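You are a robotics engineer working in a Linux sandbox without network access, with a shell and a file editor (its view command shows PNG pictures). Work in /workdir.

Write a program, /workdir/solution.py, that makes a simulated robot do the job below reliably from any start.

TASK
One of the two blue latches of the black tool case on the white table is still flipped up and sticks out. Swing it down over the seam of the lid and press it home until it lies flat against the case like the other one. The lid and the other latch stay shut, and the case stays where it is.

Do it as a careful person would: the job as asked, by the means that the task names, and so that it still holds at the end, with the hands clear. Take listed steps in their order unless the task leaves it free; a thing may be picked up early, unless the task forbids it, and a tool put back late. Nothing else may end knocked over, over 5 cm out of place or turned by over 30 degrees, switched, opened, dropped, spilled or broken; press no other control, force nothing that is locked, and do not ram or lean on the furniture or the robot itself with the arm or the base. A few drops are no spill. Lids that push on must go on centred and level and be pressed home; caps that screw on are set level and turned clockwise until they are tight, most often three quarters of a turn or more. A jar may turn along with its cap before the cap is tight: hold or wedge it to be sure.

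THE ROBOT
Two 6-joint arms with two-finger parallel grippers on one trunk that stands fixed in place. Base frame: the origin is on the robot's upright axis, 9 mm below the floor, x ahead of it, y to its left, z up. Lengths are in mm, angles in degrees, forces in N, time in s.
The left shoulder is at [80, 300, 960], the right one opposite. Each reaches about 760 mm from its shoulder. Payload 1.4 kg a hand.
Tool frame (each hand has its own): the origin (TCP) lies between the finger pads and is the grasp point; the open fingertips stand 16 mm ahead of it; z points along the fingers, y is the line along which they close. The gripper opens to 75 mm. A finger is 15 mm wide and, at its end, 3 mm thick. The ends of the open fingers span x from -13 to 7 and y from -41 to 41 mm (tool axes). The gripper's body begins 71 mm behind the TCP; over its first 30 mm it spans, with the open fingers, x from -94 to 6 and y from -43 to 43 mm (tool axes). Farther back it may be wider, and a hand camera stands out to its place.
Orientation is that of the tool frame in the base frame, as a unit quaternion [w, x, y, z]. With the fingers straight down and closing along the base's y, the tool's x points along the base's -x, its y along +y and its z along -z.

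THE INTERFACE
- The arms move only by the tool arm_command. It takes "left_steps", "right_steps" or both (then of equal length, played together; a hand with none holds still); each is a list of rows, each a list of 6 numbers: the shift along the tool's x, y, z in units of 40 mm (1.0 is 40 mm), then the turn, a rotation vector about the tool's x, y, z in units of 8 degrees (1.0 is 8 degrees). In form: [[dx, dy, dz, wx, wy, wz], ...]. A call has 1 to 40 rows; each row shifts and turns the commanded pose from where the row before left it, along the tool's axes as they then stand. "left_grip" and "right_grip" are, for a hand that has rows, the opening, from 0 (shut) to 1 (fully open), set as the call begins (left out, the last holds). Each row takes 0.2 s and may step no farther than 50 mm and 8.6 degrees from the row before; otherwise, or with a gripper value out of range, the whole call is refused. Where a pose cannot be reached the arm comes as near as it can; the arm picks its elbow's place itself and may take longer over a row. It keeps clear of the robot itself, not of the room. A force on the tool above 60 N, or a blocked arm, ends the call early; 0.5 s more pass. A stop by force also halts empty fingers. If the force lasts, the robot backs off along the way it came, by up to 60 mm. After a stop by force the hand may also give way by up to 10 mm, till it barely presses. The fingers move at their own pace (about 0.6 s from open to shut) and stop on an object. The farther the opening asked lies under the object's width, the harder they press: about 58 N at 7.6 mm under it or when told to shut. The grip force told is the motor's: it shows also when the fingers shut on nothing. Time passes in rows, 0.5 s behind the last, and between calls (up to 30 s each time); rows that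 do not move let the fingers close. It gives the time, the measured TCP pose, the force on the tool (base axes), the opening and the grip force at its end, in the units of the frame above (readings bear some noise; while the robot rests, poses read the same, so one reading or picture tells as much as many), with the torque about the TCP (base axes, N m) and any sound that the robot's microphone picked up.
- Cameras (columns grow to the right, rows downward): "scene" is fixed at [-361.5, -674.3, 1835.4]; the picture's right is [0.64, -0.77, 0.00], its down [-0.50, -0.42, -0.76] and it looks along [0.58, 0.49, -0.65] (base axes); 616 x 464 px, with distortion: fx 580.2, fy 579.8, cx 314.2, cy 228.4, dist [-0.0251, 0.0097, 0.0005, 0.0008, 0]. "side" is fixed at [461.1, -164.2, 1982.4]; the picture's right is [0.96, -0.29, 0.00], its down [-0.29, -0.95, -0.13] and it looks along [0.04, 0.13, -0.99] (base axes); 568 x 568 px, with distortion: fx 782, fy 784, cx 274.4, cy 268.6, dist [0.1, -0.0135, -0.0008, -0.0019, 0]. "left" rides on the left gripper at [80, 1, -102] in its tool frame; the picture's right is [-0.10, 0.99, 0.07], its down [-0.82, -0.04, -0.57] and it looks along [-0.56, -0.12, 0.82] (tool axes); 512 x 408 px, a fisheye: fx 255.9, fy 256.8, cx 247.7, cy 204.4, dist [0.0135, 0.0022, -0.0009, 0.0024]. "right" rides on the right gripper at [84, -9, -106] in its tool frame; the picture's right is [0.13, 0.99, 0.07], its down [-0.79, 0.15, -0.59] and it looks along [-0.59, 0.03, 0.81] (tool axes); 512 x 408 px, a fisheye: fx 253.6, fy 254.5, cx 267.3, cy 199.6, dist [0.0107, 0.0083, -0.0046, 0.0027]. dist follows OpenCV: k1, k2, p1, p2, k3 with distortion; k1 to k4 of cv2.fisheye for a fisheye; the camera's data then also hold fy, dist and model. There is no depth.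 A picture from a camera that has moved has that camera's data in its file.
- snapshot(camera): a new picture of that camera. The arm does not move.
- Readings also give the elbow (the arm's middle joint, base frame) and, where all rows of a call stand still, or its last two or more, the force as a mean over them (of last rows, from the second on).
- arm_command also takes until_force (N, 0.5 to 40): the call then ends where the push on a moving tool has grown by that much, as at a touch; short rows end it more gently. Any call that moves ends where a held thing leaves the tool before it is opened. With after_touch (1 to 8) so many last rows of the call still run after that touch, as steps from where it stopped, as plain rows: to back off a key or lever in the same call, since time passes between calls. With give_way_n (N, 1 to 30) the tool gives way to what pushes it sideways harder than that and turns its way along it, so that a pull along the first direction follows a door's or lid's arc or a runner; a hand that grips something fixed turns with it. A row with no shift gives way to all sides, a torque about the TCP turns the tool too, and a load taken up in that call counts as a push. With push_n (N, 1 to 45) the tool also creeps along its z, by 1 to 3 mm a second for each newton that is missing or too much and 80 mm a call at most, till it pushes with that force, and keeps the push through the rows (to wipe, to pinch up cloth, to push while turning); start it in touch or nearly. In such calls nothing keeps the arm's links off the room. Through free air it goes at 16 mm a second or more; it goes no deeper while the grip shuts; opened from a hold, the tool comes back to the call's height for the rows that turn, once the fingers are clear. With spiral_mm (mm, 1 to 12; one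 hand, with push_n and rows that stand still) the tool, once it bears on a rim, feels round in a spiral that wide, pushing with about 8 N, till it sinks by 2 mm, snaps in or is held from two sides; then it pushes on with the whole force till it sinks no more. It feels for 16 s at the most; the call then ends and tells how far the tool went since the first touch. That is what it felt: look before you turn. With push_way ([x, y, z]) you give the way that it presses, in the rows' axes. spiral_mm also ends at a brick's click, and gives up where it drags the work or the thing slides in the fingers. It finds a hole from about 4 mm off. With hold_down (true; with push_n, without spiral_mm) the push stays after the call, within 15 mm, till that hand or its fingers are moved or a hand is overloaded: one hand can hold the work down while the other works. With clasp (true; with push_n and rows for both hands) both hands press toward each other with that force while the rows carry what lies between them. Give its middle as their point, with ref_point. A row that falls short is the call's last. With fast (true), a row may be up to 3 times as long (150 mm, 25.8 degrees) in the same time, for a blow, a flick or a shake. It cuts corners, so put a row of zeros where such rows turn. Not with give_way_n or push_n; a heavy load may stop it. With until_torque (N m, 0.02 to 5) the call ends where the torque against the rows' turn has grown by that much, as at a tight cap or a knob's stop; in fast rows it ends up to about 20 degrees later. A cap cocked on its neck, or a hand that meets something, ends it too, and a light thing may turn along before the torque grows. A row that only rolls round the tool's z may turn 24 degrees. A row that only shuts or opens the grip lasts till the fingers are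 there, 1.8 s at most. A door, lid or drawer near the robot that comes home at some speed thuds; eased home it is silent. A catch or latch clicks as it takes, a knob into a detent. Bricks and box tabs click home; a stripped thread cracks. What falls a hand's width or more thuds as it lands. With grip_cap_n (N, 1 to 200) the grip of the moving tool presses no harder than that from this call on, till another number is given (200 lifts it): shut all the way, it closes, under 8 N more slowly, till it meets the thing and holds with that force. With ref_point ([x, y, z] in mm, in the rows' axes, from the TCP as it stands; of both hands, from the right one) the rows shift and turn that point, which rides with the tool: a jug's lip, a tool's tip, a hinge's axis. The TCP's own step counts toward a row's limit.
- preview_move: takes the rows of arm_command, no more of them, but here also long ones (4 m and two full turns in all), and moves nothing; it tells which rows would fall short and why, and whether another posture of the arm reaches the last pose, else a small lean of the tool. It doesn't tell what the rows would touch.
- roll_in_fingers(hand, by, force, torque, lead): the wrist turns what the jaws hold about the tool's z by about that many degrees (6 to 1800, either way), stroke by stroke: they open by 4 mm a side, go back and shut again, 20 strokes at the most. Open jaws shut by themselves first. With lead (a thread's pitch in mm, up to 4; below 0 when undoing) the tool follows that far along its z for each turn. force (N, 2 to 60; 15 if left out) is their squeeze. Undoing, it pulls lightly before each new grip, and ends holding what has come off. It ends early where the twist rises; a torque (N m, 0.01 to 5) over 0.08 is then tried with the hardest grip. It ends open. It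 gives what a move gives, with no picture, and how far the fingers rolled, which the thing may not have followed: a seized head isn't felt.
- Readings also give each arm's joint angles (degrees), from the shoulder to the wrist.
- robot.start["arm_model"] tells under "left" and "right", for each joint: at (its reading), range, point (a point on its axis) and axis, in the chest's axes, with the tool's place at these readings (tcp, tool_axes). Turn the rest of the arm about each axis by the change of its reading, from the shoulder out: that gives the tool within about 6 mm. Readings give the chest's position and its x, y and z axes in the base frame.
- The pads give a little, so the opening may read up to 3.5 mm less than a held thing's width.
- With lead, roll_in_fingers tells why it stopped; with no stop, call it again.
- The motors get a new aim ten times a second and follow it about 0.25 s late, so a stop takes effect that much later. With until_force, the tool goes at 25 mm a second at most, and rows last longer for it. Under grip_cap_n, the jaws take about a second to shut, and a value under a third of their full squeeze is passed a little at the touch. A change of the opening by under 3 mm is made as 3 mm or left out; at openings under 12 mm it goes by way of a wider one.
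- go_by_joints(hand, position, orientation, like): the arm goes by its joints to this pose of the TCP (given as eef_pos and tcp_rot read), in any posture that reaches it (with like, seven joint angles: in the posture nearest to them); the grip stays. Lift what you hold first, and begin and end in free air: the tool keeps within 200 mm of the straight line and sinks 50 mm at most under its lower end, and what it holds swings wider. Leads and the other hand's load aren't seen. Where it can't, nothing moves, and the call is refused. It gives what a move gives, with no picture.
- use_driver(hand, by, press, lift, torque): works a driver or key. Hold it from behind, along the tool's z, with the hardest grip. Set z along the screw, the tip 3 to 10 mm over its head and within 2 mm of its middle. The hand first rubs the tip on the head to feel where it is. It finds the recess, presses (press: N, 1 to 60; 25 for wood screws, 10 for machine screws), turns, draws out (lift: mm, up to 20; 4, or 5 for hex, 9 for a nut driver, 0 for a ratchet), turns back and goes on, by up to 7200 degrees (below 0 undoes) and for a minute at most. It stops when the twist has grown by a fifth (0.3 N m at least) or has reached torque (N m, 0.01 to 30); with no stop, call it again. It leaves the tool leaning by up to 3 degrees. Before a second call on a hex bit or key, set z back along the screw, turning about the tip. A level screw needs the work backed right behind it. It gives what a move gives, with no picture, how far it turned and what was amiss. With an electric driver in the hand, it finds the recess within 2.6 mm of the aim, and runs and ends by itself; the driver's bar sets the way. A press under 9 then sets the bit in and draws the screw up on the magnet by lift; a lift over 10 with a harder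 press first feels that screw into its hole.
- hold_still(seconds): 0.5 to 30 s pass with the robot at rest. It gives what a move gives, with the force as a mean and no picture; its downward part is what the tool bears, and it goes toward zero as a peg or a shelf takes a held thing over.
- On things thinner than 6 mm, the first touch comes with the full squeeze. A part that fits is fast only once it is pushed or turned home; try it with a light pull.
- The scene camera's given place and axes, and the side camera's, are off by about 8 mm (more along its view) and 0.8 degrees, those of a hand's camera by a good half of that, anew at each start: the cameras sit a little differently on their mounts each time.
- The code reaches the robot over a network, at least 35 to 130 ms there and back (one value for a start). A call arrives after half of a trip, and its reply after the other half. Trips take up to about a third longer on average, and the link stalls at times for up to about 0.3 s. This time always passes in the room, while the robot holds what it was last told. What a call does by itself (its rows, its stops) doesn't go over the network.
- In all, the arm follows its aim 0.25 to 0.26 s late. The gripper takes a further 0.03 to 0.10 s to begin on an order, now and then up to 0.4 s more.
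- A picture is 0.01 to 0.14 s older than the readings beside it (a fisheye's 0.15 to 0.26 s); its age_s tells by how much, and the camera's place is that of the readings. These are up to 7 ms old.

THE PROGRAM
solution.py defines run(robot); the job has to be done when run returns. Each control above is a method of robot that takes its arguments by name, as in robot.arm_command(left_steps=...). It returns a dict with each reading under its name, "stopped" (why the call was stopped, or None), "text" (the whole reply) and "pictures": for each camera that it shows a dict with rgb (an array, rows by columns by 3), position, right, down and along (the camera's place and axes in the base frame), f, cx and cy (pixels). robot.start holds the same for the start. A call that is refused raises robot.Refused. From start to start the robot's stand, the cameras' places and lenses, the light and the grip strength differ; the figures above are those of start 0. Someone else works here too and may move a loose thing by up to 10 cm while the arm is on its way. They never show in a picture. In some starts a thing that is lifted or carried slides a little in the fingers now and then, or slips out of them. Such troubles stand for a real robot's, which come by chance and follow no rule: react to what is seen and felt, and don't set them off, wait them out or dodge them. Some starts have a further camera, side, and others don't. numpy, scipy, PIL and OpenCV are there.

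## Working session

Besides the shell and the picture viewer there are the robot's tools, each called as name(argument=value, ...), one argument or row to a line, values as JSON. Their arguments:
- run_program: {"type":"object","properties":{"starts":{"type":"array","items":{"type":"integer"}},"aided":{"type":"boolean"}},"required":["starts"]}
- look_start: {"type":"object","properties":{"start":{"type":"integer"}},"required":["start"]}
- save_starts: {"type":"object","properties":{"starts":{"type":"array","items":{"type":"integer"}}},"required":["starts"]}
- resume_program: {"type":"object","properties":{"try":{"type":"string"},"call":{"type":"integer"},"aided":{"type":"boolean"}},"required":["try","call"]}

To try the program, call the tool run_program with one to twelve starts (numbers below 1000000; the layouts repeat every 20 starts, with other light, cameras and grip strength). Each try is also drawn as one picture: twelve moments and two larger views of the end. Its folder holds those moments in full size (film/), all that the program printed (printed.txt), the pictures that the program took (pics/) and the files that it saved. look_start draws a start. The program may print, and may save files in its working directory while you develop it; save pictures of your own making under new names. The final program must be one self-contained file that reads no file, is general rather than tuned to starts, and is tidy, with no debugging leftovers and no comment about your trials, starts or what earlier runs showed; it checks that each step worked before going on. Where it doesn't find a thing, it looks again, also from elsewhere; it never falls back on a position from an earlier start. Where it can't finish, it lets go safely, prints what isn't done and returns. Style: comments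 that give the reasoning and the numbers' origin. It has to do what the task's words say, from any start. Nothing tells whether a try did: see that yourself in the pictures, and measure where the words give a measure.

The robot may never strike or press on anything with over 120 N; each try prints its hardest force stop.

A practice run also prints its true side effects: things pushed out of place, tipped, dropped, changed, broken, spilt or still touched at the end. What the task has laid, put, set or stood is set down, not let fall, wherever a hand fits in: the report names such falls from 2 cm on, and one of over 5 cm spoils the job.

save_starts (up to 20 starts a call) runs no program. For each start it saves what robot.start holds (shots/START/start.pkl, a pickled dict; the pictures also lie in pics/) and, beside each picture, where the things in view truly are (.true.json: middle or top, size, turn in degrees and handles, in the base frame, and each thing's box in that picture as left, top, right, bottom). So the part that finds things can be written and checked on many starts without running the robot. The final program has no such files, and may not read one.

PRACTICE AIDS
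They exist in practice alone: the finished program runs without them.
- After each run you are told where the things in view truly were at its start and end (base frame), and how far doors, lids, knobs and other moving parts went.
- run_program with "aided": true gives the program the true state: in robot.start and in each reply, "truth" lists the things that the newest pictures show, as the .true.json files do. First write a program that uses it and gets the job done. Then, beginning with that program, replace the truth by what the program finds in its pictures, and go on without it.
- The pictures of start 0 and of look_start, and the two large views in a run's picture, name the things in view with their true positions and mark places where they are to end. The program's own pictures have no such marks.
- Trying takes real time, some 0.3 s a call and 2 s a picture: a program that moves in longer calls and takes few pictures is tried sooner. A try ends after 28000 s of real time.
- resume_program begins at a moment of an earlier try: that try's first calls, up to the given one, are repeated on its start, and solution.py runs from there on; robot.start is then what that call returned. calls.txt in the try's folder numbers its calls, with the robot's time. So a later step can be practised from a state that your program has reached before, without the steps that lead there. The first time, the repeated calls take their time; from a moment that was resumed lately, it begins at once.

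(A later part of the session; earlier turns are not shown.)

```bash
cd /workdir && for s in 38 29; do echo == $s; head -18 runs/018_start$s/printed.txt | grep -v -e found -e swing -e cam| cut -c1-200; done
```

```text
== 38
  meet_catch tip [ -7.4 114.6 -35.7] [-8.6  4.6 -0.4] hold [-25.2  40.5 -43.3] [0.9 0.  0.7] 13.7 [4.9 0.  0.  0. ]  1
PARAM 0.025 0.06 1 0.8 0.5 0
   18 [ 3  4 -7] [-16  -1  18] [-8  2 -9] [14 -1  7] [ 0.7  0.2 -0.7] 13.7 [18  9] case [0. 0. 0.] 
   22 [  5   5 -11] [-22   2  20] [ -9   2 -10] [15  0 11] [ 0.6  0.2 -1.4] 13.7 [22 11] case [0. 0. 0.] click
   25 [  5   5 -16] [-26   2  23] [ -9   3 -10] [19  0 10] [ 0.9  0.4 -1.2] 13.7 [25 10] case [0. 0. 0.] 
   28 [  8   5 -16] [-26   1  24] [ -8   4 -10] [20 -1  7] [ 0.8  0.3 -1.2] 14.1 [27  8] case [ 2.   0.  -0.6] 
   rel [ 1 -1 -1] [-8  3  0] [-3 -4  0] [-7 -4  0] [ 0.4 -0.4  0. ] 13.7 [27  8] case [ 1.  -7.  -2.3] 
resync
  meet_catch tip [ -4.9 118.  -30.3] [-6.1  3.1  0. ] hold [-25.5  41.2 -40.8] [-0.2  0.6  0.3] 13.7 [-0.   1.  -7.  -2.3]  4
  meet_catch tip [ -3.9 116.2 -34. ] [-9.   3.3 -0.2] hold [-25.5  41.2 -40.8] [0.  0.  0.7] 13.7 [-0.   1.  -7.  -2.3]  5
PARAM 0.025 0.06 1 0.65 0.5 0
   18 [ 1  5 -9] [-14   2  17] [-6  2 -7] [11 -2  8] [ 0.8  0.2 -0.6] 13.7 [18  9] case [0. 0. 0.] 
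== 29
  meet_catch tip [ -8.2 114.3 -38.9] [-13.5   5.8  -0.2] hold [-25.8  41.1 -41.8] [-0.4  0.1 -0.1] 13.8 [4.9 0.  0.  0. ]  1
PARAM 0.025 0.06 1 0.8 0.5 0
   18 [ 1  3 -8] [-16   3  17] [-7  7 -8] [13  0  7] [ 0.9 -0.  -0.8] 13.8 [18  9] case [0. 0. 0.] 
   22 [  3   5 -10] [-19   2  22] [-10   8 -12] [12 -3  7] [ 1.1 -0.3 -0.8] 14.1 [22 11] case [0. 0. 0.] click
   25 [  2   5 -17] [-20   1  24] [-10   9 -12] [18 -2  8] [ 1. -0. -1.] 14.4 [25 11] case [0. 0. 0.] 
   28 [  3   6 -18] [-26   2  27] [-11  10 -11] [20 -3  6] [ 1.  -0.1 -1.1] 14.4 [27  9] case [0. 0. 0.] 
   rel [ 2 -1 -3] [-7  2  4] [-2  0  0] [-6 -2  0] [ 0.3 -0.3  0.1] 13.8 [27  9] case [ 0.  -1.  -1.1] 
resync
  meet_catch tip [ -6.7 114.4 -27.3] [-11.8   4.5  -1.6] hold [-26.   41.9 -40.6] [0.8 1.  0.3] 13.8 [-0.   0.  -1.  -1.1]  4
PARAM 0.025 0.06 1 0.65 0.5 0
   18 [  0   8 -19] [-11   1  17] [-6  6 -8] [11 -1  6] [ 0.8 -0.2 -0.7] 13.8 [18  9] case [0. 0. 0.] 
   22 [  0   8 -20] [-16   2  19] [ -9   6 -11] [16 -1  7] [ 1.  -0.1 -0.8] 14.1 [22 11] case [0. 0. 0.] 
```

```bash
cd /workdir && cat dev/core.py
```

```text
"""Shut the open latch of the tool case.

The case stands loose and slides under less force than the catch needs, so the
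job takes both hands: the holder grips the carrying handle, and the presser
swings the latch down with shut fingers and presses it until it clicks.

A hand truly lies up to 2 cm from where it is read. So each hand finds the latch
with its own camera, which shares that error, and goes by its own estimate.

Lengths are in mm, angles in degrees, forces in N. The case frame has its origin
midway between the two latch hinges, x into the case, y to the left and z up.
"""
import itertools
import re
from dataclasses import dataclass, replace

import cv2
import numpy as np
from scipy.optimize import least_squares
from scipy.spatial.transform import Rotation

SIDE = {"left": 1, "right": -1}
OTHER = {"left": "right", "right": "left"}

# The make of the case, measured in pictures of it.
HINGE_Y = 120.0
BAR_X, BAR_Z = -26.0, -45.0  # axis of the 12 mm handle bar, 30 mm over the table
# A latch is a plate and a lip: opposite corners of each, in the axes of latch_axes.
LATCH_BOXES = np.array([[[-1, -24, 0], [48.5, 24, 5]], [[45, -24, 0], [48.5, 24, 13.5]]])
LATCH_MIDDLE = (27, 0, 5)
LATCH_RADIUS = 32.0  # half the diagonal, a little foreshortened
CATCH_ANGLE = 5.0  # a latch that only rests on its catch stands out so far

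# Places and attitudes (yaw, pitch, roll) are those for an open left latch and are
# mirrored for the right one. The fingers dip enough to keep the grippers off the
# table and no more, for reach; yaw and roll keep the two hand cameras 30 mm apart.
HOLD_ATTITUDE = (20, 34, 101)  # closes square to the bar
PRESS_ATTITUDE = (-28, 30, -54)
SWING_ATTITUDE = (-36, 30, -54)  # wider while one camera passes the other
# Push and pull twist the case by their distance, so they are set close together.
GRIP_Y = 40.0  # the bar is straight up to 48
PRESS_INSET = 3.0  # from the middle of the latch toward the handle
BAR_OPENING = 0.48  # 36 mm: the lower finger just clears the table
FINGERTIP = np.array([-3.0, 0, 16])  # of the shut fingers, in tool axes
TCP = np.zeros(3)

# Left hand's (position, attitude) in the base frame for a view of the table. The
# fingers point over the work, or they would hide it.
LOOKOUTS = [((430, 150, 1110), (-10, 40, 0)),
            ((380, 150, 1160), (-25, 40, 0)),
            ((420, 380, 1110), (10, 40, 0))]
# Left hand's places in the case frame with bare table behind the fingers.
BACKDROPS = [(-250, 190, 20), (-270, 240, 20)]
# Holder's places from which both latches show past its open fingers, nearly edge on.
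INSPECTIONS = [(-94, 6, 71), (-115, -15, 95)]
INSPECTION_ATTITUDE = (32, 42, 112)
CLEAR_Z = 1020.0  # over table and case, and still in reach with the fingers down

# Joint stiffness in N m/rad from shoulder to wrist, fitted to the sag under load.
STIFFNESS = np.array([80, 80, 80, 80, 10, 10, 10.0])
MAX_STRAIN = np.array([11, 11, 11, 11, 25, 25, 25.0])  # a tenth more stops a call as blocked
PUSHES = (5, 8, 11, 14, 17, 20, 23, 26, 30, 34, 38)
ATTEMPTS = 4


class Setback(Exception):
    """A step did not work; the message says how."""


def turn(axis, degrees):
    return Rotation.from_euler(axis, degrees, degrees=True).as_matrix()


def unit(v):
    return v / np.linalg.norm(v, axis=-1, keepdims=True)


def attitude(side, yaw, pitch, roll):
    """Tool axes for fingers that head along yaw and dip by pitch; side -1 mirrors."""
    return (turn("z", side * yaw) @ turn("y", pitch - 90) @ np.diag([-1.0, 1, -1])
            @ turn("z", side * roll))


def latch_axes(angle):
    """Columns: hinge to lip, along the hinge, out of the face; angle 0 is shut."""
    s, c = np.sin(np.radians(angle)), np.cos(np.radians(angle))
    return np.array([[-s, 0, -c], [0, 1, 0], [-c, 0, s]])


def on_latch(angle, point, side=1):
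    """A point of a latch, in the case frame."""
    return latch_axes(angle) @ point + [0, side * HINGE_Y, 0]


@dataclass
class Case:
    """The case as one hand's camera places it in the base frame."""
    origin: np.ndarray
    yaw: float
    latch: str  # the one to be shut
    angle: float  # how far that one stands out
    tilt: tuple = (0.0, 0.0)  # the hand's true lean off its reading, about x and y
    misfit: float = 0.0  # pixels

    def point(self, xyz):
        return self.origin + turn("z", self.yaw) @ xyz

    def latch_angle(self, name):
        return self.angle if name == self.latch else 0.0

    def latch_middle(self, name):
        return self.point(on_latch(self.latch_angle(name), LATCH_MIDDLE, SIDE[name]))

    def pose(self, xyz, angles, tool_point=TCP):
        """The hand pose that puts tool_point at xyz, mirrored for the right latch."""
        side = SIDE[self.latch]
        axes = turn("xy", self.tilt).T @ turn("z", self.yaw) @ attitude(side, *angles)
        return self.point(np.multiply(xyz, [1, side, 1])) - axes @ tool_point, axes


# ---------------------------------------------------------------- seeing

def pixel_rays(picture, pixels):
    """Unit rays through the pixels, in base axes."""
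    lens = np.array([[picture["f"], 0, picture["cx"]],
                     [0, picture.get("fy", picture["f"]), picture["cy"]], [0, 0, 1]])
    model = cv2.fisheye if picture.get("model") == "fisheye" else cv2
    dist = np.array(picture.get("dist", np.zeros(4)), float)
    xy = model.undistortPoints(pixels[:, None].astype(float), lens, dist)[:, 0]
    axes = np.array([picture["right"], picture["down"], picture["along"]])
    return unit(np.c_[xy, np.ones(len(xy))] @ axes)


def camera_offset(picture, pose, width):
    """How far a hand's camera sits off its given place, in tool axes; None if unclear.

    That can be 10 mm, more than the work allows. The lines of sight to the ends of
    the two open fingers, dark against the table, cross where the camera truly is.
    """
    grey = cv2.GaussianBlur(picture["rgb"].mean(axis=2), (0, 0), 0.7)
    rays = pixel_rays(picture, np.indices(grey.shape)[::-1].reshape(2, -1).T) @ pose[1]
    eye = (picture["position"] - pose[0]) @ pose[1]
    across, misses = [], []
    for side in (1, -1):
        # The middle of a finger's last 4 mm, which span 1.5 degrees of the view.
        end = np.array([3, side * (width / 2 + 2), 14]) - eye
        near = rays @ unit(end) > np.cos(np.radians(7))
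        shade = grey.ravel()[near]
        dark = rays[near][shade <= np.percentile(shade, [2, 70]).mean()]
        reach = np.degrees(np.arctan2(dark[:, 0], dark[:, 2]))
        outermost = dark[reach > reach.max() - 1.5]
        if not 1 < np.degrees(np.ptp(outermost[:, 1])) < 2.8:  # a finger is 2 wide here
            return None
        sight = unit(outermost.mean(axis=0))
        across.append(np.eye(3) - np.outer(sight, sight))
        misses.append(across[-1] @ end)
    offset, squares = np.linalg.lstsq(np.vstack(across), np.hstack(misses), rcond=None)[:2]
    return offset if squares.sum() < 1.5 ** 2 and np.linalg.norm(offset) < 25 else None


def blue_outlines(picture):
    """For each strongly blue patch, the rays along its edge."""
    red, green, blue = cv2.split(cv2.GaussianBlur(picture["rgb"].astype(np.float32), (0, 0), 0.7))
    excess = blue - red
    # The latches are far more saturated than a blue floor or a colour cast.
    core = (excess > 35) & (excess > 0.5 * blue) & (blue - green > 0.15 * excess)
    core = cv2.morphologyEx(core.astype(np.uint8), cv2.MORPH_OPEN, np.ones((3, 3), np.uint8))
    # The edge is put at half the blueness found next to it, whatever the light.
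    share = np.maximum(cv2.blur(core.astype(np.float32), (7, 7)), 1e-3)
    level = cv2.blur(excess * core, (7, 7)) / share
    mask = cv2.dilate(core, np.ones((5, 5), np.uint8)) & (excess > 0.5 * level)
    outlines = []
    for contour in cv2.findContours(mask, cv2.RETR_EXTERNAL, cv2.CHAIN_APPROX_NONE)[0]:
        edge = contour[:, 0]
        edge = edge[((edge > 1) & (edge < np.array(mask.shape[::-1]) - 2)).all(axis=1)]
        if cv2.contourArea(contour) > 80 and len(edge) > 30:
            outlines.append(pixel_rays(picture, edge[::max(1, len(edge) // 80)]))
    return outlines


def box_gaps(eye, rays, low, high):
    """Angle in radians by which each ray misses a box; below 0 where it hits.

    A line and a box can only be parted along the line crossed with a box edge.
    """
    offset, half = eye - (low + high) / 2, (high - low) / 2
    i, j = [1, 2, 0], [2, 0, 1]
    a, b = rays[:, i], rays[:, j]
    gaps = abs(offset[i] * b - offset[j] * a) - half[i] * abs(b) - half[j] * abs(a)
    return (gaps / np.hypot(a, b)).max(axis=1) / np.linalg.norm(offset)


class View:
    """A picture from a hand's camera, and the case's model fitted to it."""

    BLEED = 0.5  # pixels by which blur spreads the blue past the true edge
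    MAX_MISFIT = 1.0  # pixels; a latch in plain view fits to about 0.4

    def __init__(self, picture, tcp, offset):
        self.eye = picture["position"] + offset
        self.focal = picture["f"]
        self.tcp = tcp
        self.outlines = blue_outlines(picture)

    def gaps(self, case, name, rays):
        """Pixels by which the rays lie outside the outline of the model's latch."""
        lean = turn("xy", case.tilt)
        eye = self.tcp + lean @ (self.eye - self.tcp) - case.point([0, SIDE[name] * HINGE_Y, 0])
        axes = turn("z", case.yaw) @ latch_axes(case.latch_angle(name))
        gaps = [box_gaps(eye @ axes, rays @ lean.T @ axes, *box) for box in LATCH_BOXES]
        return self.focal * np.min(gaps, axis=0) - self.BLEED

    def fit(self, guess, seen, spread):
        """Fit the model to the outlines in seen, which are keyed by latch.

        spread tells how far the guess's yaw, latch angle and tilt may be off.
        """
        shifts = []
        for name, rays in seen.items():  # begin on the lines of sight
            sight, middle = unit(rays.mean(axis=0)), guess.latch_middle(name) - self.eye
            shifts.append(sight * (sight @ middle) - middle)
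        first = np.r_[guess.origin + np.mean(shifts, axis=0), guess.yaw, guess.angle, guess.tilt]
        scale = np.r_[100, 100, 100, spread, spread[-1]]

        def model(x):
            v = first + scale * x
            return Case(v[:3], v[3], guess.latch, v[4], tuple(v[5:]))

        def residuals(x, slack):  # Cauchy's loss, as part of a latch may be hidden
            gaps = np.concatenate([self.gaps(model(x), *item) for item in seen.items()])
            return np.r_[0.5 * np.sign(gaps) * np.sqrt(np.log1p((gaps / slack) ** 2)), x]

        x = np.zeros(7)
        for slack in (10, 3, 1):
            x = least_squares(residuals, x, args=(slack,), ftol=1e-4, max_nfev=30).x
        case = model(x)
        case.misfit = max(np.percentile(abs(self.gaps(case, *item)), 75) for item in seen.items())
        return case

    def search(self, latches, angles):
        """Every way in which two blue patches make a case that faces the robot."""
        places = []
        for rays in self.outlines:  # a rough distance follows from the size
            sight = unit(rays.mean(axis=0))
            size = np.linalg.norm(rays - sight, axis=1).max()
            places.append((self.eye + sight * LATCH_RADIUS / size, rays))
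        fits = []
        for (left, left_rays), (right, right_rays) in itertools.permutations(places, 2):
            dx, dy, dz = left - right
            if dy < abs(dx) * 0.7 or abs(dz) > 100 or abs(np.hypot(dx, dy) - 2 * HINGE_Y) > 80:
                continue
            for latch, angle in itertools.product(latches, angles):
                guess = Case((left + right) / 2, np.degrees(np.arctan2(-dx, dy)), latch, angle)
                fits.append(self.fit(guess, {"left": left_rays, "right": right_rays}, (15, 20, 3)))
        return [case for case in fits if case.misfit < self.MAX_MISFIT]

    def refit(self, guess, spread, within):
        """The case by its open latch alone, which has to lie near the guess."""
        expected = guess.latch_middle(guess.latch)
        fits = [self.fit(guess, {guess.latch: rays}, spread) for rays in self.outlines
                if unit(rays.mean(axis=0)) @ unit(expected - self.eye) > np.cos(np.radians(25))]
        fits = [case for case in fits if case.misfit < self.MAX_MISFIT
                and np.linalg.norm(case.latch_middle(case.latch) - expected) < within]
        if not fits:
            raise Setback("the latch is not where it was last seen")
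        return min(fits, key=lambda case: case.misfit)


# ---------------------------------------------------------------- moving

def angle_between(a, b):
    return np.degrees(Rotation.from_matrix(a.T @ b).magnitude())


def fell_short(reply, name):
    """Whether a pose was out of that hand's reach by more than the work can bear."""
    lines = [line for line in reply["text"].splitlines() if name + " hand out of reach" in line]
    gaps = re.findall(r"short by ([\d.]+) mm and ([\d.]+) degrees", " ".join(lines))
    return any(float(mm) > 5 or float(degrees) > 5 for mm, degrees in gaps)


class Arm:
    """One arm's readings and its aim, the commanded pose that the rows shift."""

    def __init__(self, name, start):
        self.name = name
        self.model = start["arm_model"][name]
        self.read(start)
        self.aim = self.pose
        self.camera_offset = None

    def read(self, reply):
        w, x, y, z = reply[self.name + "_tcp_rot"]
        self.pose = (np.array(reply[self.name + "_eef_pos"], float),
                     Rotation.from_quat([x, y, z, w]).as_matrix())
        self.joints = np.array(reply[self.name + "_joint angles"], float)
        self.width = reply[self.name + "_width"]

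    def point(self, tool_point=TCP):
        return self.pose[0] + self.pose[1] @ tool_point

    def rows_to(self, pose, count):
        """Move the aim straight to the pose and give the rows that do so."""
        position, axes = self.aim
        shift = (pose[0] - position) / count
        spin = Rotation.from_matrix(axes.T @ pose[1]).as_rotvec() / count
        self.aim = pose
        return [np.r_[shift @ axes @ Rotation.from_rotvec(spin * i).as_matrix() / 40,
                      np.degrees(spin) / 8].tolist() for i in range(count)]

    def chain(self, joints):
        """TCP, tool axes and each joint's point and axis, from the upright chest."""
        model, rotation, shift, points, axes = self.model, np.eye(3), np.zeros(3), [], []
        for now, at, point, axis in zip(joints, model["at"], model["point"], model["axis"]):
            points.append(rotation @ point + shift)
            axes.append(rotation @ axis)
            step = Rotation.from_rotvec(np.radians(now - at) * np.array(axis))
            rotation = rotation @ step.as_matrix()
            shift = points[-1] - rotation @ point
        return (rotation @ model["tcp"] + shift, rotation @ np.transpose(model["tool_axes"]),
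                np.array(points), np.array(axes))

    def straining(self, pose, tool_point, force, down, torque=np.zeros(3)):
        """The aim at which a hand held at pose exerts a level force, a downward one and a torque.

        The joints are springs, the wrist's much the softest: a plain push past the
        contact would fold the wrist and skid. So each joint is aimed off by just its
        own share of the load. The downward force yields if that strains one too far.
        """
        tcp, tool, points, axes = self.chain(self.joints)
        way_back = np.r_[pose[0] - self.pose[0], Rotation.from_matrix(pose[1] @ self.pose[1].T).as_rotvec()]
        slack = np.linalg.lstsq(np.c_[np.cross(axes, tcp - points), axes].T, way_back, rcond=None)[0]
        levers = np.cross(axes, tcp + tool @ tool_point - points) / 1000
        for weight in np.linspace(down, 0, 21):
            load = levers @ (force - [0, 0, weight]) + axes @ torque
            strain = np.degrees(slack + load / STIFFNESS)
            excess = max(abs(strain / MAX_STRAIN).max(), 1)
            if excess == 1:
                break
        self.dbg = (weight, strain[[0,1,3,4,5,6]] / excess)
        aim_tcp, aim_tool = self.chain(self.joints + strain / excess)[:2]
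        return self.pose[0] + aim_tcp - tcp, aim_tool @ tool.T @ self.pose[1]


class Hands:
    """Both arms, moved together."""

    def __init__(self, robot):
        self.robot = robot
        self.arms = {name: Arm(name, robot.start) for name in SIDE}
        self.clicks = 0

    def listen(self, reply):
        self.clicks += "click" in str(reply.get("heard"))
        return reply

    def picture(self, name):
        return self.listen(self.robot.snapshot(camera=name))["pictures"][name]

    def view(self, name):
        arm = self.arms[name]
        offset = np.zeros(3) if arm.camera_offset is None else arm.pose[1] @ arm.camera_offset
        return View(self.picture(name), arm.point(), offset)

    def move(self, *stages, step=30.0, grips=None, rest=0):
        """Go through stages of {hand: pose} at step mm a row; true if nothing cut it short."""
        rows = {name: [] for name in stages[0]}
        for stage in stages:
            count = 1
            for name, pose in stage.items():
                aim = self.arms[name].aim
                # A degree swings the wrist, 240 mm behind the TCP, by about 4 mm.
                way = max(np.linalg.norm(pose[0] - aim[0]), 4 * angle_between(aim[1], pose[1]))
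                count = max(count, int(np.ceil(way / step)))
            for name, pose in stage.items():
                rows[name] += self.arms[name].rows_to(pose, count)
        rows = {name + "_steps": steps + [[0.0] * 6] * rest for name, steps in rows.items()}
        grips = {name + "_grip": opening for name, opening in (grips or {}).items()}
        for i in range(0, max(map(len, rows.values())), 40):
            part = {key: steps[i:i + 40] for key, steps in rows.items()}
            reply = self.listen(self.robot.arm_command(**part, **grips))
            cut_short = False
            for name, arm in self.arms.items():
                arm.read(reply)
                if reply["stopped"] or fell_short(reply, name):
                    arm.aim, cut_short = arm.pose, True  # the robot has dropped its aim
            if cut_short:
                return False
        return True

    def go(self, *stages, **options):
        if not self.move(*stages, **options):
            raise Setback("an arm was stopped or could not reach")


# ---------------------------------------------------------------- the job

def rise(hands):
    """Straight up first: a hand may hang lower than the table, just off its edge."""
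    poses = {}
    for name, arm in hands.arms.items():
        (x, y, z), axes = arm.pose
        poses[name] = (np.array([x - 10, y, max(z, CLEAR_Z)]), axes)
    hands.go(poses, grips=dict.fromkeys(SIDE, 0))


def find_case(hands, latches):
    """Look with both hands, from one place after another, until one sees both latches."""
    for position, angles in LOOKOUTS:
        hands.go({name: (np.multiply(position, [1.0, side, 1]), attitude(side, *angles))
                  for name, side in SIDE.items()}, rest=1)
        fits = [case for name in SIDE
                for case in hands.view(name).search(latches, (90, 50, CATCH_ANGLE))]
        if fits:
            return min(fits, key=lambda case: case.misfit)
    raise Setback("the case was not found")


def calibrate_cameras(hands, case):
    """Show each camera its fingers. One that can't make them out keeps its given place."""
    for place in BACKDROPS:
        unknown = [arm for arm in hands.arms.values() if arm.camera_offset is None]
        if unknown:
            hands.move({name: (case.point(np.multiply(place, [1, side, 1])),
                               turn("z", case.yaw) @ attitude(side, -25, 75, 0))
                        for name, side in SIDE.items()}, grips=dict.fromkeys(SIDE, 1), rest=1)
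        for arm in unknown:
            arm.camera_offset = camera_offset(hands.picture(arm.name), arm.pose, arm.width)


class Attempt:
    """One go at the latch, from the first approach to the hands' retreat."""

    def __init__(self, hands, case):
        self.hands = hands
        self.presser, self.holder = case.latch, OTHER[case.latch]
        self.seen = {name: replace(case, tilt=(0.0, 0.0)) for name in SIDE}
        self.clicks_before = hands.clicks

    def tip_at(self, xyz, angles=SWING_ATTITUDE):
        return {self.presser: self.seen[self.presser].pose(xyz, angles, FINGERTIP)}

    def before_bar(self, back, up, aside=0.0):
        """The holder drawn back along its fingers from the grip on the bar."""
        position, axes = self.seen[self.holder].pose([BAR_X, GRIP_Y + aside, BAR_Z + up], HOLD_ATTITUDE)
        return {self.holder: (position - back * axes[:, 2], axes)}

    def stand_off(self):
        """Both hands 100 mm clear of the case, which is twice a first estimate's error."""
        return {**self.tip_at([-150, HINGE_Y + 70, 100]), **self.before_bar(160, 40, 25)}

    def look(self, name, spread, within):
        self.seen[name] = self.hands.view(name).refit(self.seen[name], spread, within)

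    def approach(self):
        self.hands.go(self.stand_off(), grips={self.presser: 0, self.holder: BAR_OPENING}, rest=1)
        for name in SIDE:
            self.look(name, (6, 2, 3), within=70)

    def grip_handle(self):
        hands, arm = self.hands, self.hands.arms[self.holder]
        hands.go(self.before_bar(90, 20, 25), step=20, rest=1)
        self.look(self.holder, (2, 1, 1.5), within=25)
        hands.go(self.before_bar(40, 6), step=12, rest=1)
        self.look(self.holder, (0.7, 0.5, 0.5), within=15)
        # The hand trails its aim by much the same all along a straight way.
        position, axes = self.before_bar(0, 2)[self.holder]
        hands.go({self.holder: (position + arm.aim[0] - arm.pose[0], axes)}, step=8)
        hands.go({self.holder: arm.pose}, grips={self.holder: 0}, rest=5)
        if not 8 < arm.width < 19:
            raise Setback("the fingers missed the handle")

    def swing_latch(self):
        """Lead the latch round its hinge with the fingertip, down to its catch."""
        self.hands.go(self.tip_at([-75, HINGE_Y + 15, 50]), step=20, rest=1)
        self.look(self.presser, (2, 1, 1.5), within=25)
        case = self.seen[self.presser]
        # The tip rides 30 to 37 mm from the hinge: well out, yet short of the lip at 45.
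        path = [self.tip_at(on_latch(case.angle, [30, -PRESS_INSET, 35]))]
        for share in np.linspace(0, 1, 5):
            angles = np.add(SWING_ATTITUDE, share * np.subtract(PRESS_ATTITUDE, SWING_ATTITUDE))
            point = on_latch(case.angle * (1 - share), [30 + 7 * share, -PRESS_INSET, 7])
            path.append(self.tip_at(point, angles))
        self.hands.go(*path, step=6)

    def tip_in_case(self):
        case = self.seen[self.presser]
        tip = self.hands.arms[self.presser].point(FINGERTIP)
        return (tip - case.origin) @ turn("z", case.yaw) * [1, SIDE[case.latch], 1]

    def meet_catch(self):
        """Go on until the catch holds the tip back; 10 mm of lag are about 4 N."""
        for depth in (0, 5, 10, 15):
            self.hands.go(self.tip_at([depth, HINGE_Y - PRESS_INSET, -37], PRESS_ATTITUDE), step=5)
            if depth - self.tip_in_case()[0] > 6 or self.clicked():
                return
        raise Setback("the fingertip did not meet the latch")

    def clicked(self):
        return self.hands.clicks > self.clicks_before

    def press_home(self):
        """Push harder step by step, against the holder's pull, until the catch clicks."""
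        hands = self.hands
        presser, holder = hands.arms[self.presser], hands.arms[self.holder]
        inward = turn("z", np.mean([case.yaw for case in self.seen.values()]))[:, 0]
        at_ease = {self.holder: holder.pose}
        try:
            x, _, z = self.tip_in_case()
            for push in PUSHES:
                at_ease.update(self.tip_at([x, HINGE_Y - PRESS_INSET, z], PRESS_ATTITUDE))
                twist = SIDE[self.presser] * min(0.025 * push, 0.6)
                hands.go({self.presser: presser.straining(at_ease[self.presser], FINGERTIP,
                                                          push * inward, min(push, 28)),
                          self.holder: holder.straining(at_ease[self.holder], TCP,
                                                        (3 - push) * inward, 0.5 * push, twist)},
                         step=9)
                if self.clicked():
                    return
                x, _, z = self.tip_in_case()
                if z + 0.45 * min(push, 28) < -50:
                    raise Setback("the fingertip slipped off the latch")
                if not -25 < x < 20:
                    raise Setback("the case began to slide")
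            raise Setback("the catch did not click")
        finally:
            hands.move(at_ease, step=18)

    def retreat(self):
        """Open, draw both hands back along their fingers, then stand off."""
        hands = self.hands
        hands.move({self.holder: hands.arms[self.holder].aim}, grips={self.holder: BAR_OPENING}, rest=3)
        hands.move({name: (arm.aim[0] - 60 * arm.aim[1][:, 2], arm.aim[1])
                    for name, arm in hands.arms.items()}, step=12)
        hands.move(self.stand_off())

    def shut_latch(self):
        try:
            self.grip_handle()
            self.swing_latch()
            self.meet_catch()
            if not self.clicked():
                self.press_home()
        finally:
            self.retreat()

    def measure_latch(self):
        """The latch's angle against the shut one, from close by; None without a view."""
        fits = []
        for place in INSPECTIONS:
            if not fits:
                self.hands.move({self.holder: self.seen[self.holder].pose(place, INSPECTION_ATTITUDE)},
                                grips={self.holder: 1}, rest=1)
                fits = self.hands.view(self.holder).search([self.presser], [CATCH_ANGLE])
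        self.hands.move(self.stand_off(), grips={self.holder: BAR_OPENING})
        return min(fits, key=lambda case: case.misfit).angle if fits else None


def run(robot):
    hands = Hands(robot)
    latches = list(SIDE)
    # Every round begins with a fresh look, which also checks the round before it.
    for attempts_left in range(ATTEMPTS, -1, -1):
        try:
            rise(hands)
            case = find_case(hands, latches)
            latches = [case.latch]
            calibrate_cameras(hands, case)
            attempt = Attempt(hands, case)
            attempt.approach()
            if case.angle < 15:
                angle = attempt.measure_latch()
                if (hands.clicks and (angle is None or angle < 3.5)) or (angle is not None and angle < 1.5):
                    print("Done: the latch lies flat against the case.")
                    return
            if attempts_left:
                attempt.shut_latch()
        except (Setback, robot.Refused) as trouble:
            print("Setback:", trouble)
    print("Not done: the latch was not seen to be shut.")
```

```bash
cd /workdir && cat dev/exp4.py; echo ------; cat dev/wrap.py; echo -----; cat dev/dump.py; echo ----; cat dev/show5.py; echo; diff dev/core.py dev/core_v2.py; ls runs
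```

```text
def ramp(A,tw,roll,dn,hr,hd,bias):
    hands=A.hands;spy=hands.robot
    presser, holder = hands.arms[A.presser], hands.arms[A.holder]
    inward = turn("z", bias+np.mean([case.yaw for case in A.seen.values()]))[:, 0]
    at_ease = {A.holder: holder.pose}
    t0=spy.tr();p0=A.tip_in_case();h0=holder.point()
    print('PARAM',tw,roll,dn,hr,hd,bias)
    def load(push,pull,d1,d2):
        T=np.array([0,0,min(tw*push,.6)])-min(roll*push,1.5)*holder.pose[1][:,2]
        return {A.presser: presser.straining(at_ease[A.presser], FINGERTIP,push * inward, d1),
                A.holder: holder.straining(at_ease[A.holder], TCP,-pull * inward, d2, T)}
    def show(tag):
        r=spy.r;c=A.seen[A.holder];I=lambda v:np.round(v).astype(int)
        print('  ',tag,I(A.tip_in_case()-p0),I(r['left_ft_force']),I((holder.point()-h0)@turn('z',c.yaw)),I(r['right_ft_force']),np.array(r['right_ft_torque']),holder.width,I([presser.dbg[0],holder.dbg[0]]),'case',(spy.tr()-t0)[1:],r.get('heard',''))
    for push in (8,14,18,22,25,28):
        x, _, z = A.tip_in_case()
        at_ease.update(A.tip_at([x, HINGE_Y - PRESS_INSET, z], PRESS_ATTITUDE))
        if not hands.move(load(push,push*hr,dn*push,hd*push),step=12): break
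        if push>15: show(push)
        d=spy.tr()-t0
        if abs(d[3])>1.5 or abs(d[1])>5: break
    hands.move(at_ease,step=30);show('rel')
def run(robot):
    hands = Hands(robot)
    rise(hands)
    case=find_case(hands,list(SIDE));calibrate_cameras(hands,case)
    for p in PARAMS:
        A=Attempt(hands,case);A.approach();A.grip_handle();A.swing_latch();A.meet_catch()
        ramp(A,*p);A.retreat()
        for arm in hands.arms.values():
            if np.linalg.norm(arm.aim[0]-arm.pose[0])>7 or angle_between(arm.aim[1],arm.pose[1])>2: arm.aim=arm.pose;print('resync')
        case=find_case(hands,['left'])
PARAMS=[(0.025,.06,1,.8,.5,0),(0.025,.06,1,.65,.5,0),(0.025,.06,1,.95,.5,0),(0.025,.06,1.2,.8,.5,0),(0.025,0,1,.8,.5,0)]
VERB=0
------


# ======== development wrapper
import pickle,time
np.set_printoptions(precision=1,suppress=True,linewidth=220)
_run=run
VERB=globals().get('VERB',1)
class Spy:
    def __init__(s,robot):
        s.robot=robot;s.start=robot.start;s.Refused=robot.Refused;s.r=robot.start;s.S=[];s.L=[];s.T0=s.T();s.att=None
    def T(s):
        t=[t for t in s.r.get('truth',[]) if 'left' in t['name']]
        return t[0] if t else None
    def tr(s):
        t=s.T()
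        if not t: return ''
        s.T0=s.T0 or t
        y=lambda t:np.degrees(np.arctan2(-t['axis'][0],t['axis'][1]))
        return np.r_[t['now'],np.subtract(t['pivot'],s.T0['pivot'])[:2],y(t)-y(s.T0)]
    def arm_command(s,**k):
        import inspect
        s.r=r=s.robot.arm_command(**k);s.L.append(r)
        s.where=[f.function for f in inspect.stack(0) if f.function not in('arm_command','move','go','_move')][0]
        e=[l for l in r['text'].split('\n') if not l.startswith(('left_','right_','chest','time','left joints','right joints','stops so','heard: click'))]
        if e: print('  !!',s.where,e)
        return r
    def snapshot(s,camera):
        r=s.robot.snapshot(camera=camera);s.S.append((s.where,camera,r,s.r));return r
def run(robot):
    spy=Spy(robot)
    def desc(c):
        t=spy.T()
        return '%s %s yaw %.1f ang %.1f tilt %s mis %.2f'%(c.latch,c.point([0,120,0])-(t['pivot'] if t else 0),c.yaw,c.angle,np.array(c.tilt),c.misfit)
    l0=Attempt.look
    def look(s,name,*a,**k):
        spy.att=s;old=s.seen[name];l0(s,name,*a,**k)
        if VERB: print(' look',name,desc(s.seen[name]),'moved %.1f'%np.linalg.norm(old.latch_middle(old.latch)-s.seen[name].latch_middle(old.latch)))
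    Attempt.look=look
    m0=Hands.move
    rec=[]
    def _move(h,*a,**k):
        ok=m0(h,*a,**k);A=spy.att
        if A and (spy.where in('press_home','meet_catch') or k.get('rest')==5 or k.get('step')==6):
            c=A.seen[A.holder];b=h.arms[A.holder]
            line=' '.join(map(str,(' ',spy.where,'tip',A.tip_in_case(),np.array(spy.r[A.presser+'_ft_force']),'hold',(b.point()-c.origin)@turn('z',c.yaw),np.array(spy.r[A.holder+'_ft_force']),b.width,spy.tr(),spy.r.get('heard',''))))
            rec.append(line)
            if VERB or spy.r.get('heard') or k.get('step') in(5,6): print(line,len(rec)-2)
            if k.get('step')==5 or spy.r.get('heard'): spy.snapshot('left');spy.snapshot('right')
        return ok
    Hands.move=_move
    global find_case,camera_offset
    c0=camera_offset
    def camera_offset(*a):
        o=c0(*a);print('cam',o);return o
    ml=Attempt.measure_latch
    def measure(s):
        a=ml(s);print('measured',a,spy.tr());return a
    Attempt.measure_latch=measure
    f0=find_case
    def find_case(*a):
        c=f0(*a);print('found',desc(c));return c
    try: _run(spy)
    finally:
        pickle.dump((spy.L,robot.start,spy.S),open('log.pkl','wb'))
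        Attempt.look=l0;Hands.move=m0;find_case=f0;camera_offset=c0;Attempt.measure_latch=ml
-----
import sys,pickle,numpy as np
np.set_printoptions(precision=1,suppress=True,linewidth=250)
L,st,S=pickle.load(open(sys.argv[1]+'/log.pkl','rb'))
a,b=int(sys.argv[2]),int(sys.argv[3])
for i,r in list(enumerate(L))[a:b]:
    t=[t for t in r.get('truth',[]) if 'left' in t['name']]
    t=t[0] if t else None
    print(i,r['time_s'],'L',np.array(r['left_eef_pos']),np.array(r['left_ft_force']),'R',np.array(r['right_eef_pos']),np.array(r['right_ft_force']),np.array(r['right_ft_torque']),np.array(r['right_joint angles'])[[0,1,3,4,5,6]],r['right_width'],t and (t['now'],t['pivot'][:2],t['axis'][0]),r.get('heard',''))
----
import sys,pickle,cv2,glob,numpy as np
sys.path.insert(0,'dev')
from mont import mont
ims=[]
for d in sorted(sum([glob.glob(p) for p in sys.argv[1].split(',')],[])):
  L,st,S=pickle.load(open(d+'/log.pkl','rb'));got={}
  for tag,c,r,last in S:
    if tag in sys.argv[2].split(',') and c=='right': got[tag]=r['pictures'][c]
  for tag,pic in got.items():
    a=pic['rgb'].astype(int);m=((a[...,2]-a[...,0])>np.maximum(35,.5*a[...,2]))[:200]
    ys,xs=np.nonzero(m);q=(xs.mean(),ys.mean()) if len(xs) else (256,80);k=2
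    im=cv2.warpAffine(pic['rgb'][:,:,::-1].copy(),np.array([[k,0,190-k*q[0]],[0,k,190-k*q[1]]],float),(380,380),flags=cv2.INTER_CUBIC)
    im=np.rot90((255*(im/255)**.6).astype(np.uint8)).copy()
    cv2.putText(im,d[5:]+' '+tag,(5,20),0,.6,(0,255,255),2);ims.append(im)
cv2.imwrite('dev/z.png',mont(ims,int(sys.argv[3]) if len(sys.argv)>3 else 4))

14d13
< import re
61c60
< MAX_STRAIN = np.array([11, 11, 11, 11, 25, 25, 25.0])  # a tenth more stops a call as blocked
---
> MAX_STRAIN = 25.0  # a joint some 28 degrees off its aim stops the call as blocked
275,281d273
< def fell_short(reply, name):
<     """Whether a pose was out of that hand's reach by more than the work can bear."""
<     lines = [line for line in reply["text"].splitlines() if name + " hand out of reach" in line]
<     gaps = re.findall(r"short by ([\d.]+) mm and ([\d.]+) degrees", " ".join(lines))
<     return any(float(mm) > 5 or float(degrees) > 5 for mm, degrees in gaps)
< 
< 
323,324c315,316
<     def straining(self, pose, tool_point, force, down, torque=np.zeros(3)):
<         """The aim at which a hand held at pose exerts a level force, a downward one and a torque.
---
>     def straining(self, pose, tool_point, force, down, twist=0.0):
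>         """The aim at which a hand held at pose exerts a force and an upright twist.
331,332d322
<         way_back = np.r_[pose[0] - self.pose[0], Rotation.from_matrix(pose[1] @ self.pose[1].T).as_rotvec()]
<         slack = np.linalg.lstsq(np.c_[np.cross(axes, tcp - points), axes].T, way_back, rcond=None)[0]
334,338c324,326
<         for weight in np.linspace(down, 0, 21):
<             load = levers @ (force - [0, 0, weight]) + axes @ torque
<             strain = np.degrees(slack + load / STIFFNESS)
<             excess = max(abs(strain / MAX_STRAIN).max(), 1)
<             if excess == 1:
---
>         for weight in np.linspace(down, 0, 11):
>             strain = np.degrees((levers @ (force - [0, 0, weight]) + axes[:, 2] * twist) / STIFFNESS)
>             if abs(strain).max() <= MAX_STRAIN:
340,342c328,330
<         self.dbg = (weight, strain[[0,1,3,4,5,6]] / excess)
<         aim_tcp, aim_tool = self.chain(self.joints + strain / excess)[:2]
<         return self.pose[0] + aim_tcp - tcp, aim_tool @ tool.T @ self.pose[1]
---
>         strain *= MAX_STRAIN / max(abs(strain).max(), MAX_STRAIN)
>         aim_tcp, aim_tool = self.chain(self.joints + strain)[:2]
>         return pose[0] + aim_tcp - tcp, aim_tool @ tool.T @ pose[1]
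385c373
<                 if reply["stopped"] or fell_short(reply, name):
---
>                 if reply["stopped"] or name + " hand out of reach" in reply["text"]:
002_start1
003_start1
003_start2
003_start5
003_start7
004_start1
004_start3
005_start1
005_start2
005_start3
005_start7
006_start1
006_start12
006_start13
006_start2
006_start3
006_start5
006_start8
006_start9
007_start13
007_start2
007_start3
007_start9
010_start0
010_start12
010_start13
010_start2
010_start3
011_start1
011_start13
011_start2
011_start22
011_start8
011_start9
012_start12
012_start2
012_start3
012_start9
013_start20
013_start21
013_start23
013_start24
013_start25
013_start26
013_start27
013_start28
013_start29
013_start30
013_start31
013_start32
014_start24
014_start26
014_start27
014_start29
014_start32
015_start12
015_start2
015_start25
015_start29
015_start3
015_start33
015_start34
015_start35
015_start36
015_start37
015_start38
015_start9
016_start38
017_start29
017_start36
017_start38
018_start29
018_start38
```

```bash
cd /workdir && cat runs/018_start38/printed.txt | cut -c1-220 | head -120; ls runs/018_start38 runs/015_start38 runs/015_start38/film
```

```text
found left [ -1.1  -7.6 -10.4] yaw -4.5 ang 81.0 tilt [-0.9 -0.3] mis 0.59
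cam [-0.7  1.8 -0.8]
cam [-3.7 -2.   3.1]
  swing_latch tip [-10.2 118.3 -35.4] [-8.6  3.  -0.2] hold [-25.2  40.5 -43.3] [-0.1  0.3  0.4] 13.7 [5. 0. 0. 0.]  0
  meet_catch tip [ -7.4 114.6 -35.7] [-8.6  4.6 -0.4] hold [-25.2  40.5 -43.3] [0.9 0.  0.7] 13.7 [4.9 0.  0.  0. ]  1
PARAM 0.025 0.06 1 0.8 0.5 0
   18 [ 3  4 -7] [-16  -1  18] [-8  2 -9] [14 -1  7] [ 0.7  0.2 -0.7] 13.7 [18  9] case [0. 0. 0.] 
   22 [  5   5 -11] [-22   2  20] [ -9   2 -10] [15  0 11] [ 0.6  0.2 -1.4] 13.7 [22 11] case [0. 0. 0.] click
   25 [  5   5 -16] [-26   2  23] [ -9   3 -10] [19  0 10] [ 0.9  0.4 -1.2] 13.7 [25 10] case [0. 0. 0.] 
   28 [  8   5 -16] [-26   1  24] [ -8   4 -10] [20 -1  7] [ 0.8  0.3 -1.2] 14.1 [27  8] case [ 2.   0.  -0.6] 
   rel [ 1 -1 -1] [-8  3  0] [-3 -4  0] [-7 -4  0] [ 0.4 -0.4  0. ] 13.7 [27  8] case [ 1.  -7.  -2.3] 
resync
found left [ -2.   -0.5 -21.3] yaw -7.1 ang 5.5 tilt [0.2 1.3] mis 0.55
  swing_latch tip [ -5.8 118.3 -29.3] [ 3.5 -1.1  0.4] hold [-25.5  41.2 -40.8] [-0.2  0.5  0.4] 13.7 [-0.   1.  -7.  -2.3]  3
  meet_catch tip [ -4.9 118.  -30.3] [-6.1  3.1  0. ] hold [-25.5  41.2 -40.8] [-0.2  0.6  0.3] 13.7 [-0.   1.  -7.  -2.3]  4
  meet_catch tip [ -3.9 116.2 -34. ] [-9.   3.3 -0.2] hold [-25.5  41.2 -40.8] [0.  0.  0.7] 13.7 [-0.   1.  -7.  -2.3]  5
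PARAM 0.025 0.06 1 0.65 0.5 0
   18 [ 1  5 -9] [-14   2  17] [-6  2 -7] [11 -2  8] [ 0.8  0.2 -0.6] 13.7 [18  9] case [0. 0. 0.] 
   22 [  2   5 -10] [-16   0  21] [ -7   2 -10] [13 -2  9] [ 0.7  0.4 -0.9] 14.1 [22 11] case [1. 0. 0.] 
  !! ramp ['stopped in row 3 (right hand): the arm was blocked; the commanded pose is now the measured one']
   rel [ 1  0 -5] [-6  2  2] [2 1 0] [2 1 0] [ 0.4 -0.2 -0.2] 13.7 [25 12] case [ 4.   0.  -1.1] 
resync
resync
found left [ 2.7 -6.9 -9.1] yaw -8.2 ang 0.2 tilt [-0.7 -0.8] mis 0.54
  swing_latch tip [ -4.3 116.2 -34.5] [ 6.1 -1.3  1.1] hold [-25.8  40.3 -39.6] [2.5 1.1 0.1] 13.7 [-0.   5.  -7.  -3.4]  7
  meet_catch tip [ -3.2 115.7 -31.1] [-11.3   4.4  -2.1] hold [-25.7  40.2 -39.6] [1.4 0.4 0. ] 13.7 [-0.   5.  -7.  -3.4]  8
  meet_catch tip [ -2.1 113.3 -31.4] [-7.4  3.6 -0.4] hold [-25.8  40.3 -39.6] [ 2.2 -0.1  0.4] 13.7 [-0.   5.  -7.  -3.4]  9
PARAM 0.025 0.06 1 0.95 0.5 0
   18 [  1   6 -13] [-13  -1  16] [ -9   2 -10] [12 -4  7] [ 0.8 -0.  -0.8] 14.1 [18  9] case [ 0.   0.  -0.1] 
  !! ramp ['stopped in row 4 (right hand): the arm was blocked; the commanded pose is now the measured one']
   rel [ 1  2 -9] [-1  1  2] [ 0  0 -1] [1 1 0] [ 0.3 -0.3 -0.1] 13.7 [22 10] case [ 2.  -1.  -0.6] 
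resync
resync
found left [-0.2 -6.1 -9.2] yaw -8.7 ang -0.0 tilt [-0.7 -0.5] mis 0.59
  swing_latch tip [ -7.  116.9 -35.4] [ 3.9 -1.8  0. ] hold [-25.7  41.4 -40.2] [0.2 0.  0.1] 13.7 [-0.  7. -7. -4.]  11
  meet_catch tip [ -3.7 116.  -28.5] [-5.6  2.5 -0.6] hold [-25.7  41.4 -40.2] [-0.5 -0.5  0.4] 13.7 [-0.  7. -8. -4.]  12
  meet_catch tip [ -3.  115.1 -30.1] [-7.7  2.8  0.2] hold [-25.7  41.4 -40.2] [ 0.6 -0.7 -0.2] 13.7 [-0.  7. -7. -4.]  13
PARAM 0.025 0.06 1.2 0.8 0.5 0
   18 [  0  11 -16] [-13   1  20] [-8  2 -8] [15 -2  6] [ 0.6  0.1 -0.7] 13.7 [22  9] case [ 0. -1.  0.] 
   22 [  0  12 -23] [-17   2  23] [ -9   2 -10] [20 -1  8] [ 0.8  0.3 -0.9] 14.1 [25 11] case [ 0. -1.  0.] 
  !! ramp ['stopped in row 2 (right hand): the arm was blocked; the commanded pose is now the measured one']
   rel [  2   4 -13] [-9  4  3] [ 2 -3 -1] [2 0 0] [ 0.5 -0.5 -0.1] 13.7 [26 11] case [ 5.  -6.  -1.1] 
resync
resync
found left [-1.7 -4.7 -8.3] yaw -9.6 ang -0.9 tilt [-0.9 -0.5] mis 0.53
  swing_latch tip [ -6.1 115.7 -34.8] [ 8.9 -3.9 -0.9] hold [-25.8  43.5 -40.5] [-0.2 -1.1  0.2] 13.7 [ -0.   12.  -14.   -5.2]  15
  meet_catch tip [ -3.1 115.6 -28.6] [-5.   2.5 -0.3] hold [-25.8  43.5 -40.5] [ 0.  -0.4  0.1] 13.7 [ -0.   12.  -14.   -5.2]  16
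  meet_catch tip [ -2.4 113.6 -29.4] [-7.2  3.2 -0.5] hold [-25.8  43.5 -40.5] [-0.4 -0.9 -0.1] 13.7 [ -0.   12.  -14.   -5.2]  17
PARAM 0.025 0 1 0.8 0.5 0
   18 [  1   8 -16] [-14   2  17] [-6  1 -7] [13 -3  7] [ 0.1 -0.1 -0.1] 13.7 [18  9] case [ 0.   0.  -0.6] 
   22 [  5   9 -17] [-19   4  18] [ -8   1 -10] [16 -3  8] [ 0.2 -0.1 -0.7] 14.1 [22 11] case [ 4.  -1.  -2.9] 
   rel [ 3  2 -3] [-9  3 -2] [-3 -3  0] [-11  -2   0] [ 0.6 -0.3 -0.4] 13.7 [22 11] case [ 4.  -4.  -5.3] 
found left [ -1.   -6.3 -11.3] yaw -15.2 ang 0.3 tilt [-0.6 -0.1] mis 0.47
runs/015_start38:
calls.txt
film
film.png
log.pkl
pics
printed.txt
solution.py

runs/015_start38/film:
00_0s.png
01_7s.png
02_13s.png
03_18s.png
04_26s.png
05_31s.png
06_31s.png
07_37s.png
08_43s.png
09_50s.png
10_55s.png
11_57s.png

runs/018_start38:
calls.txt
film
film.png
log.pkl
pics
printed.txt
solution.py
```

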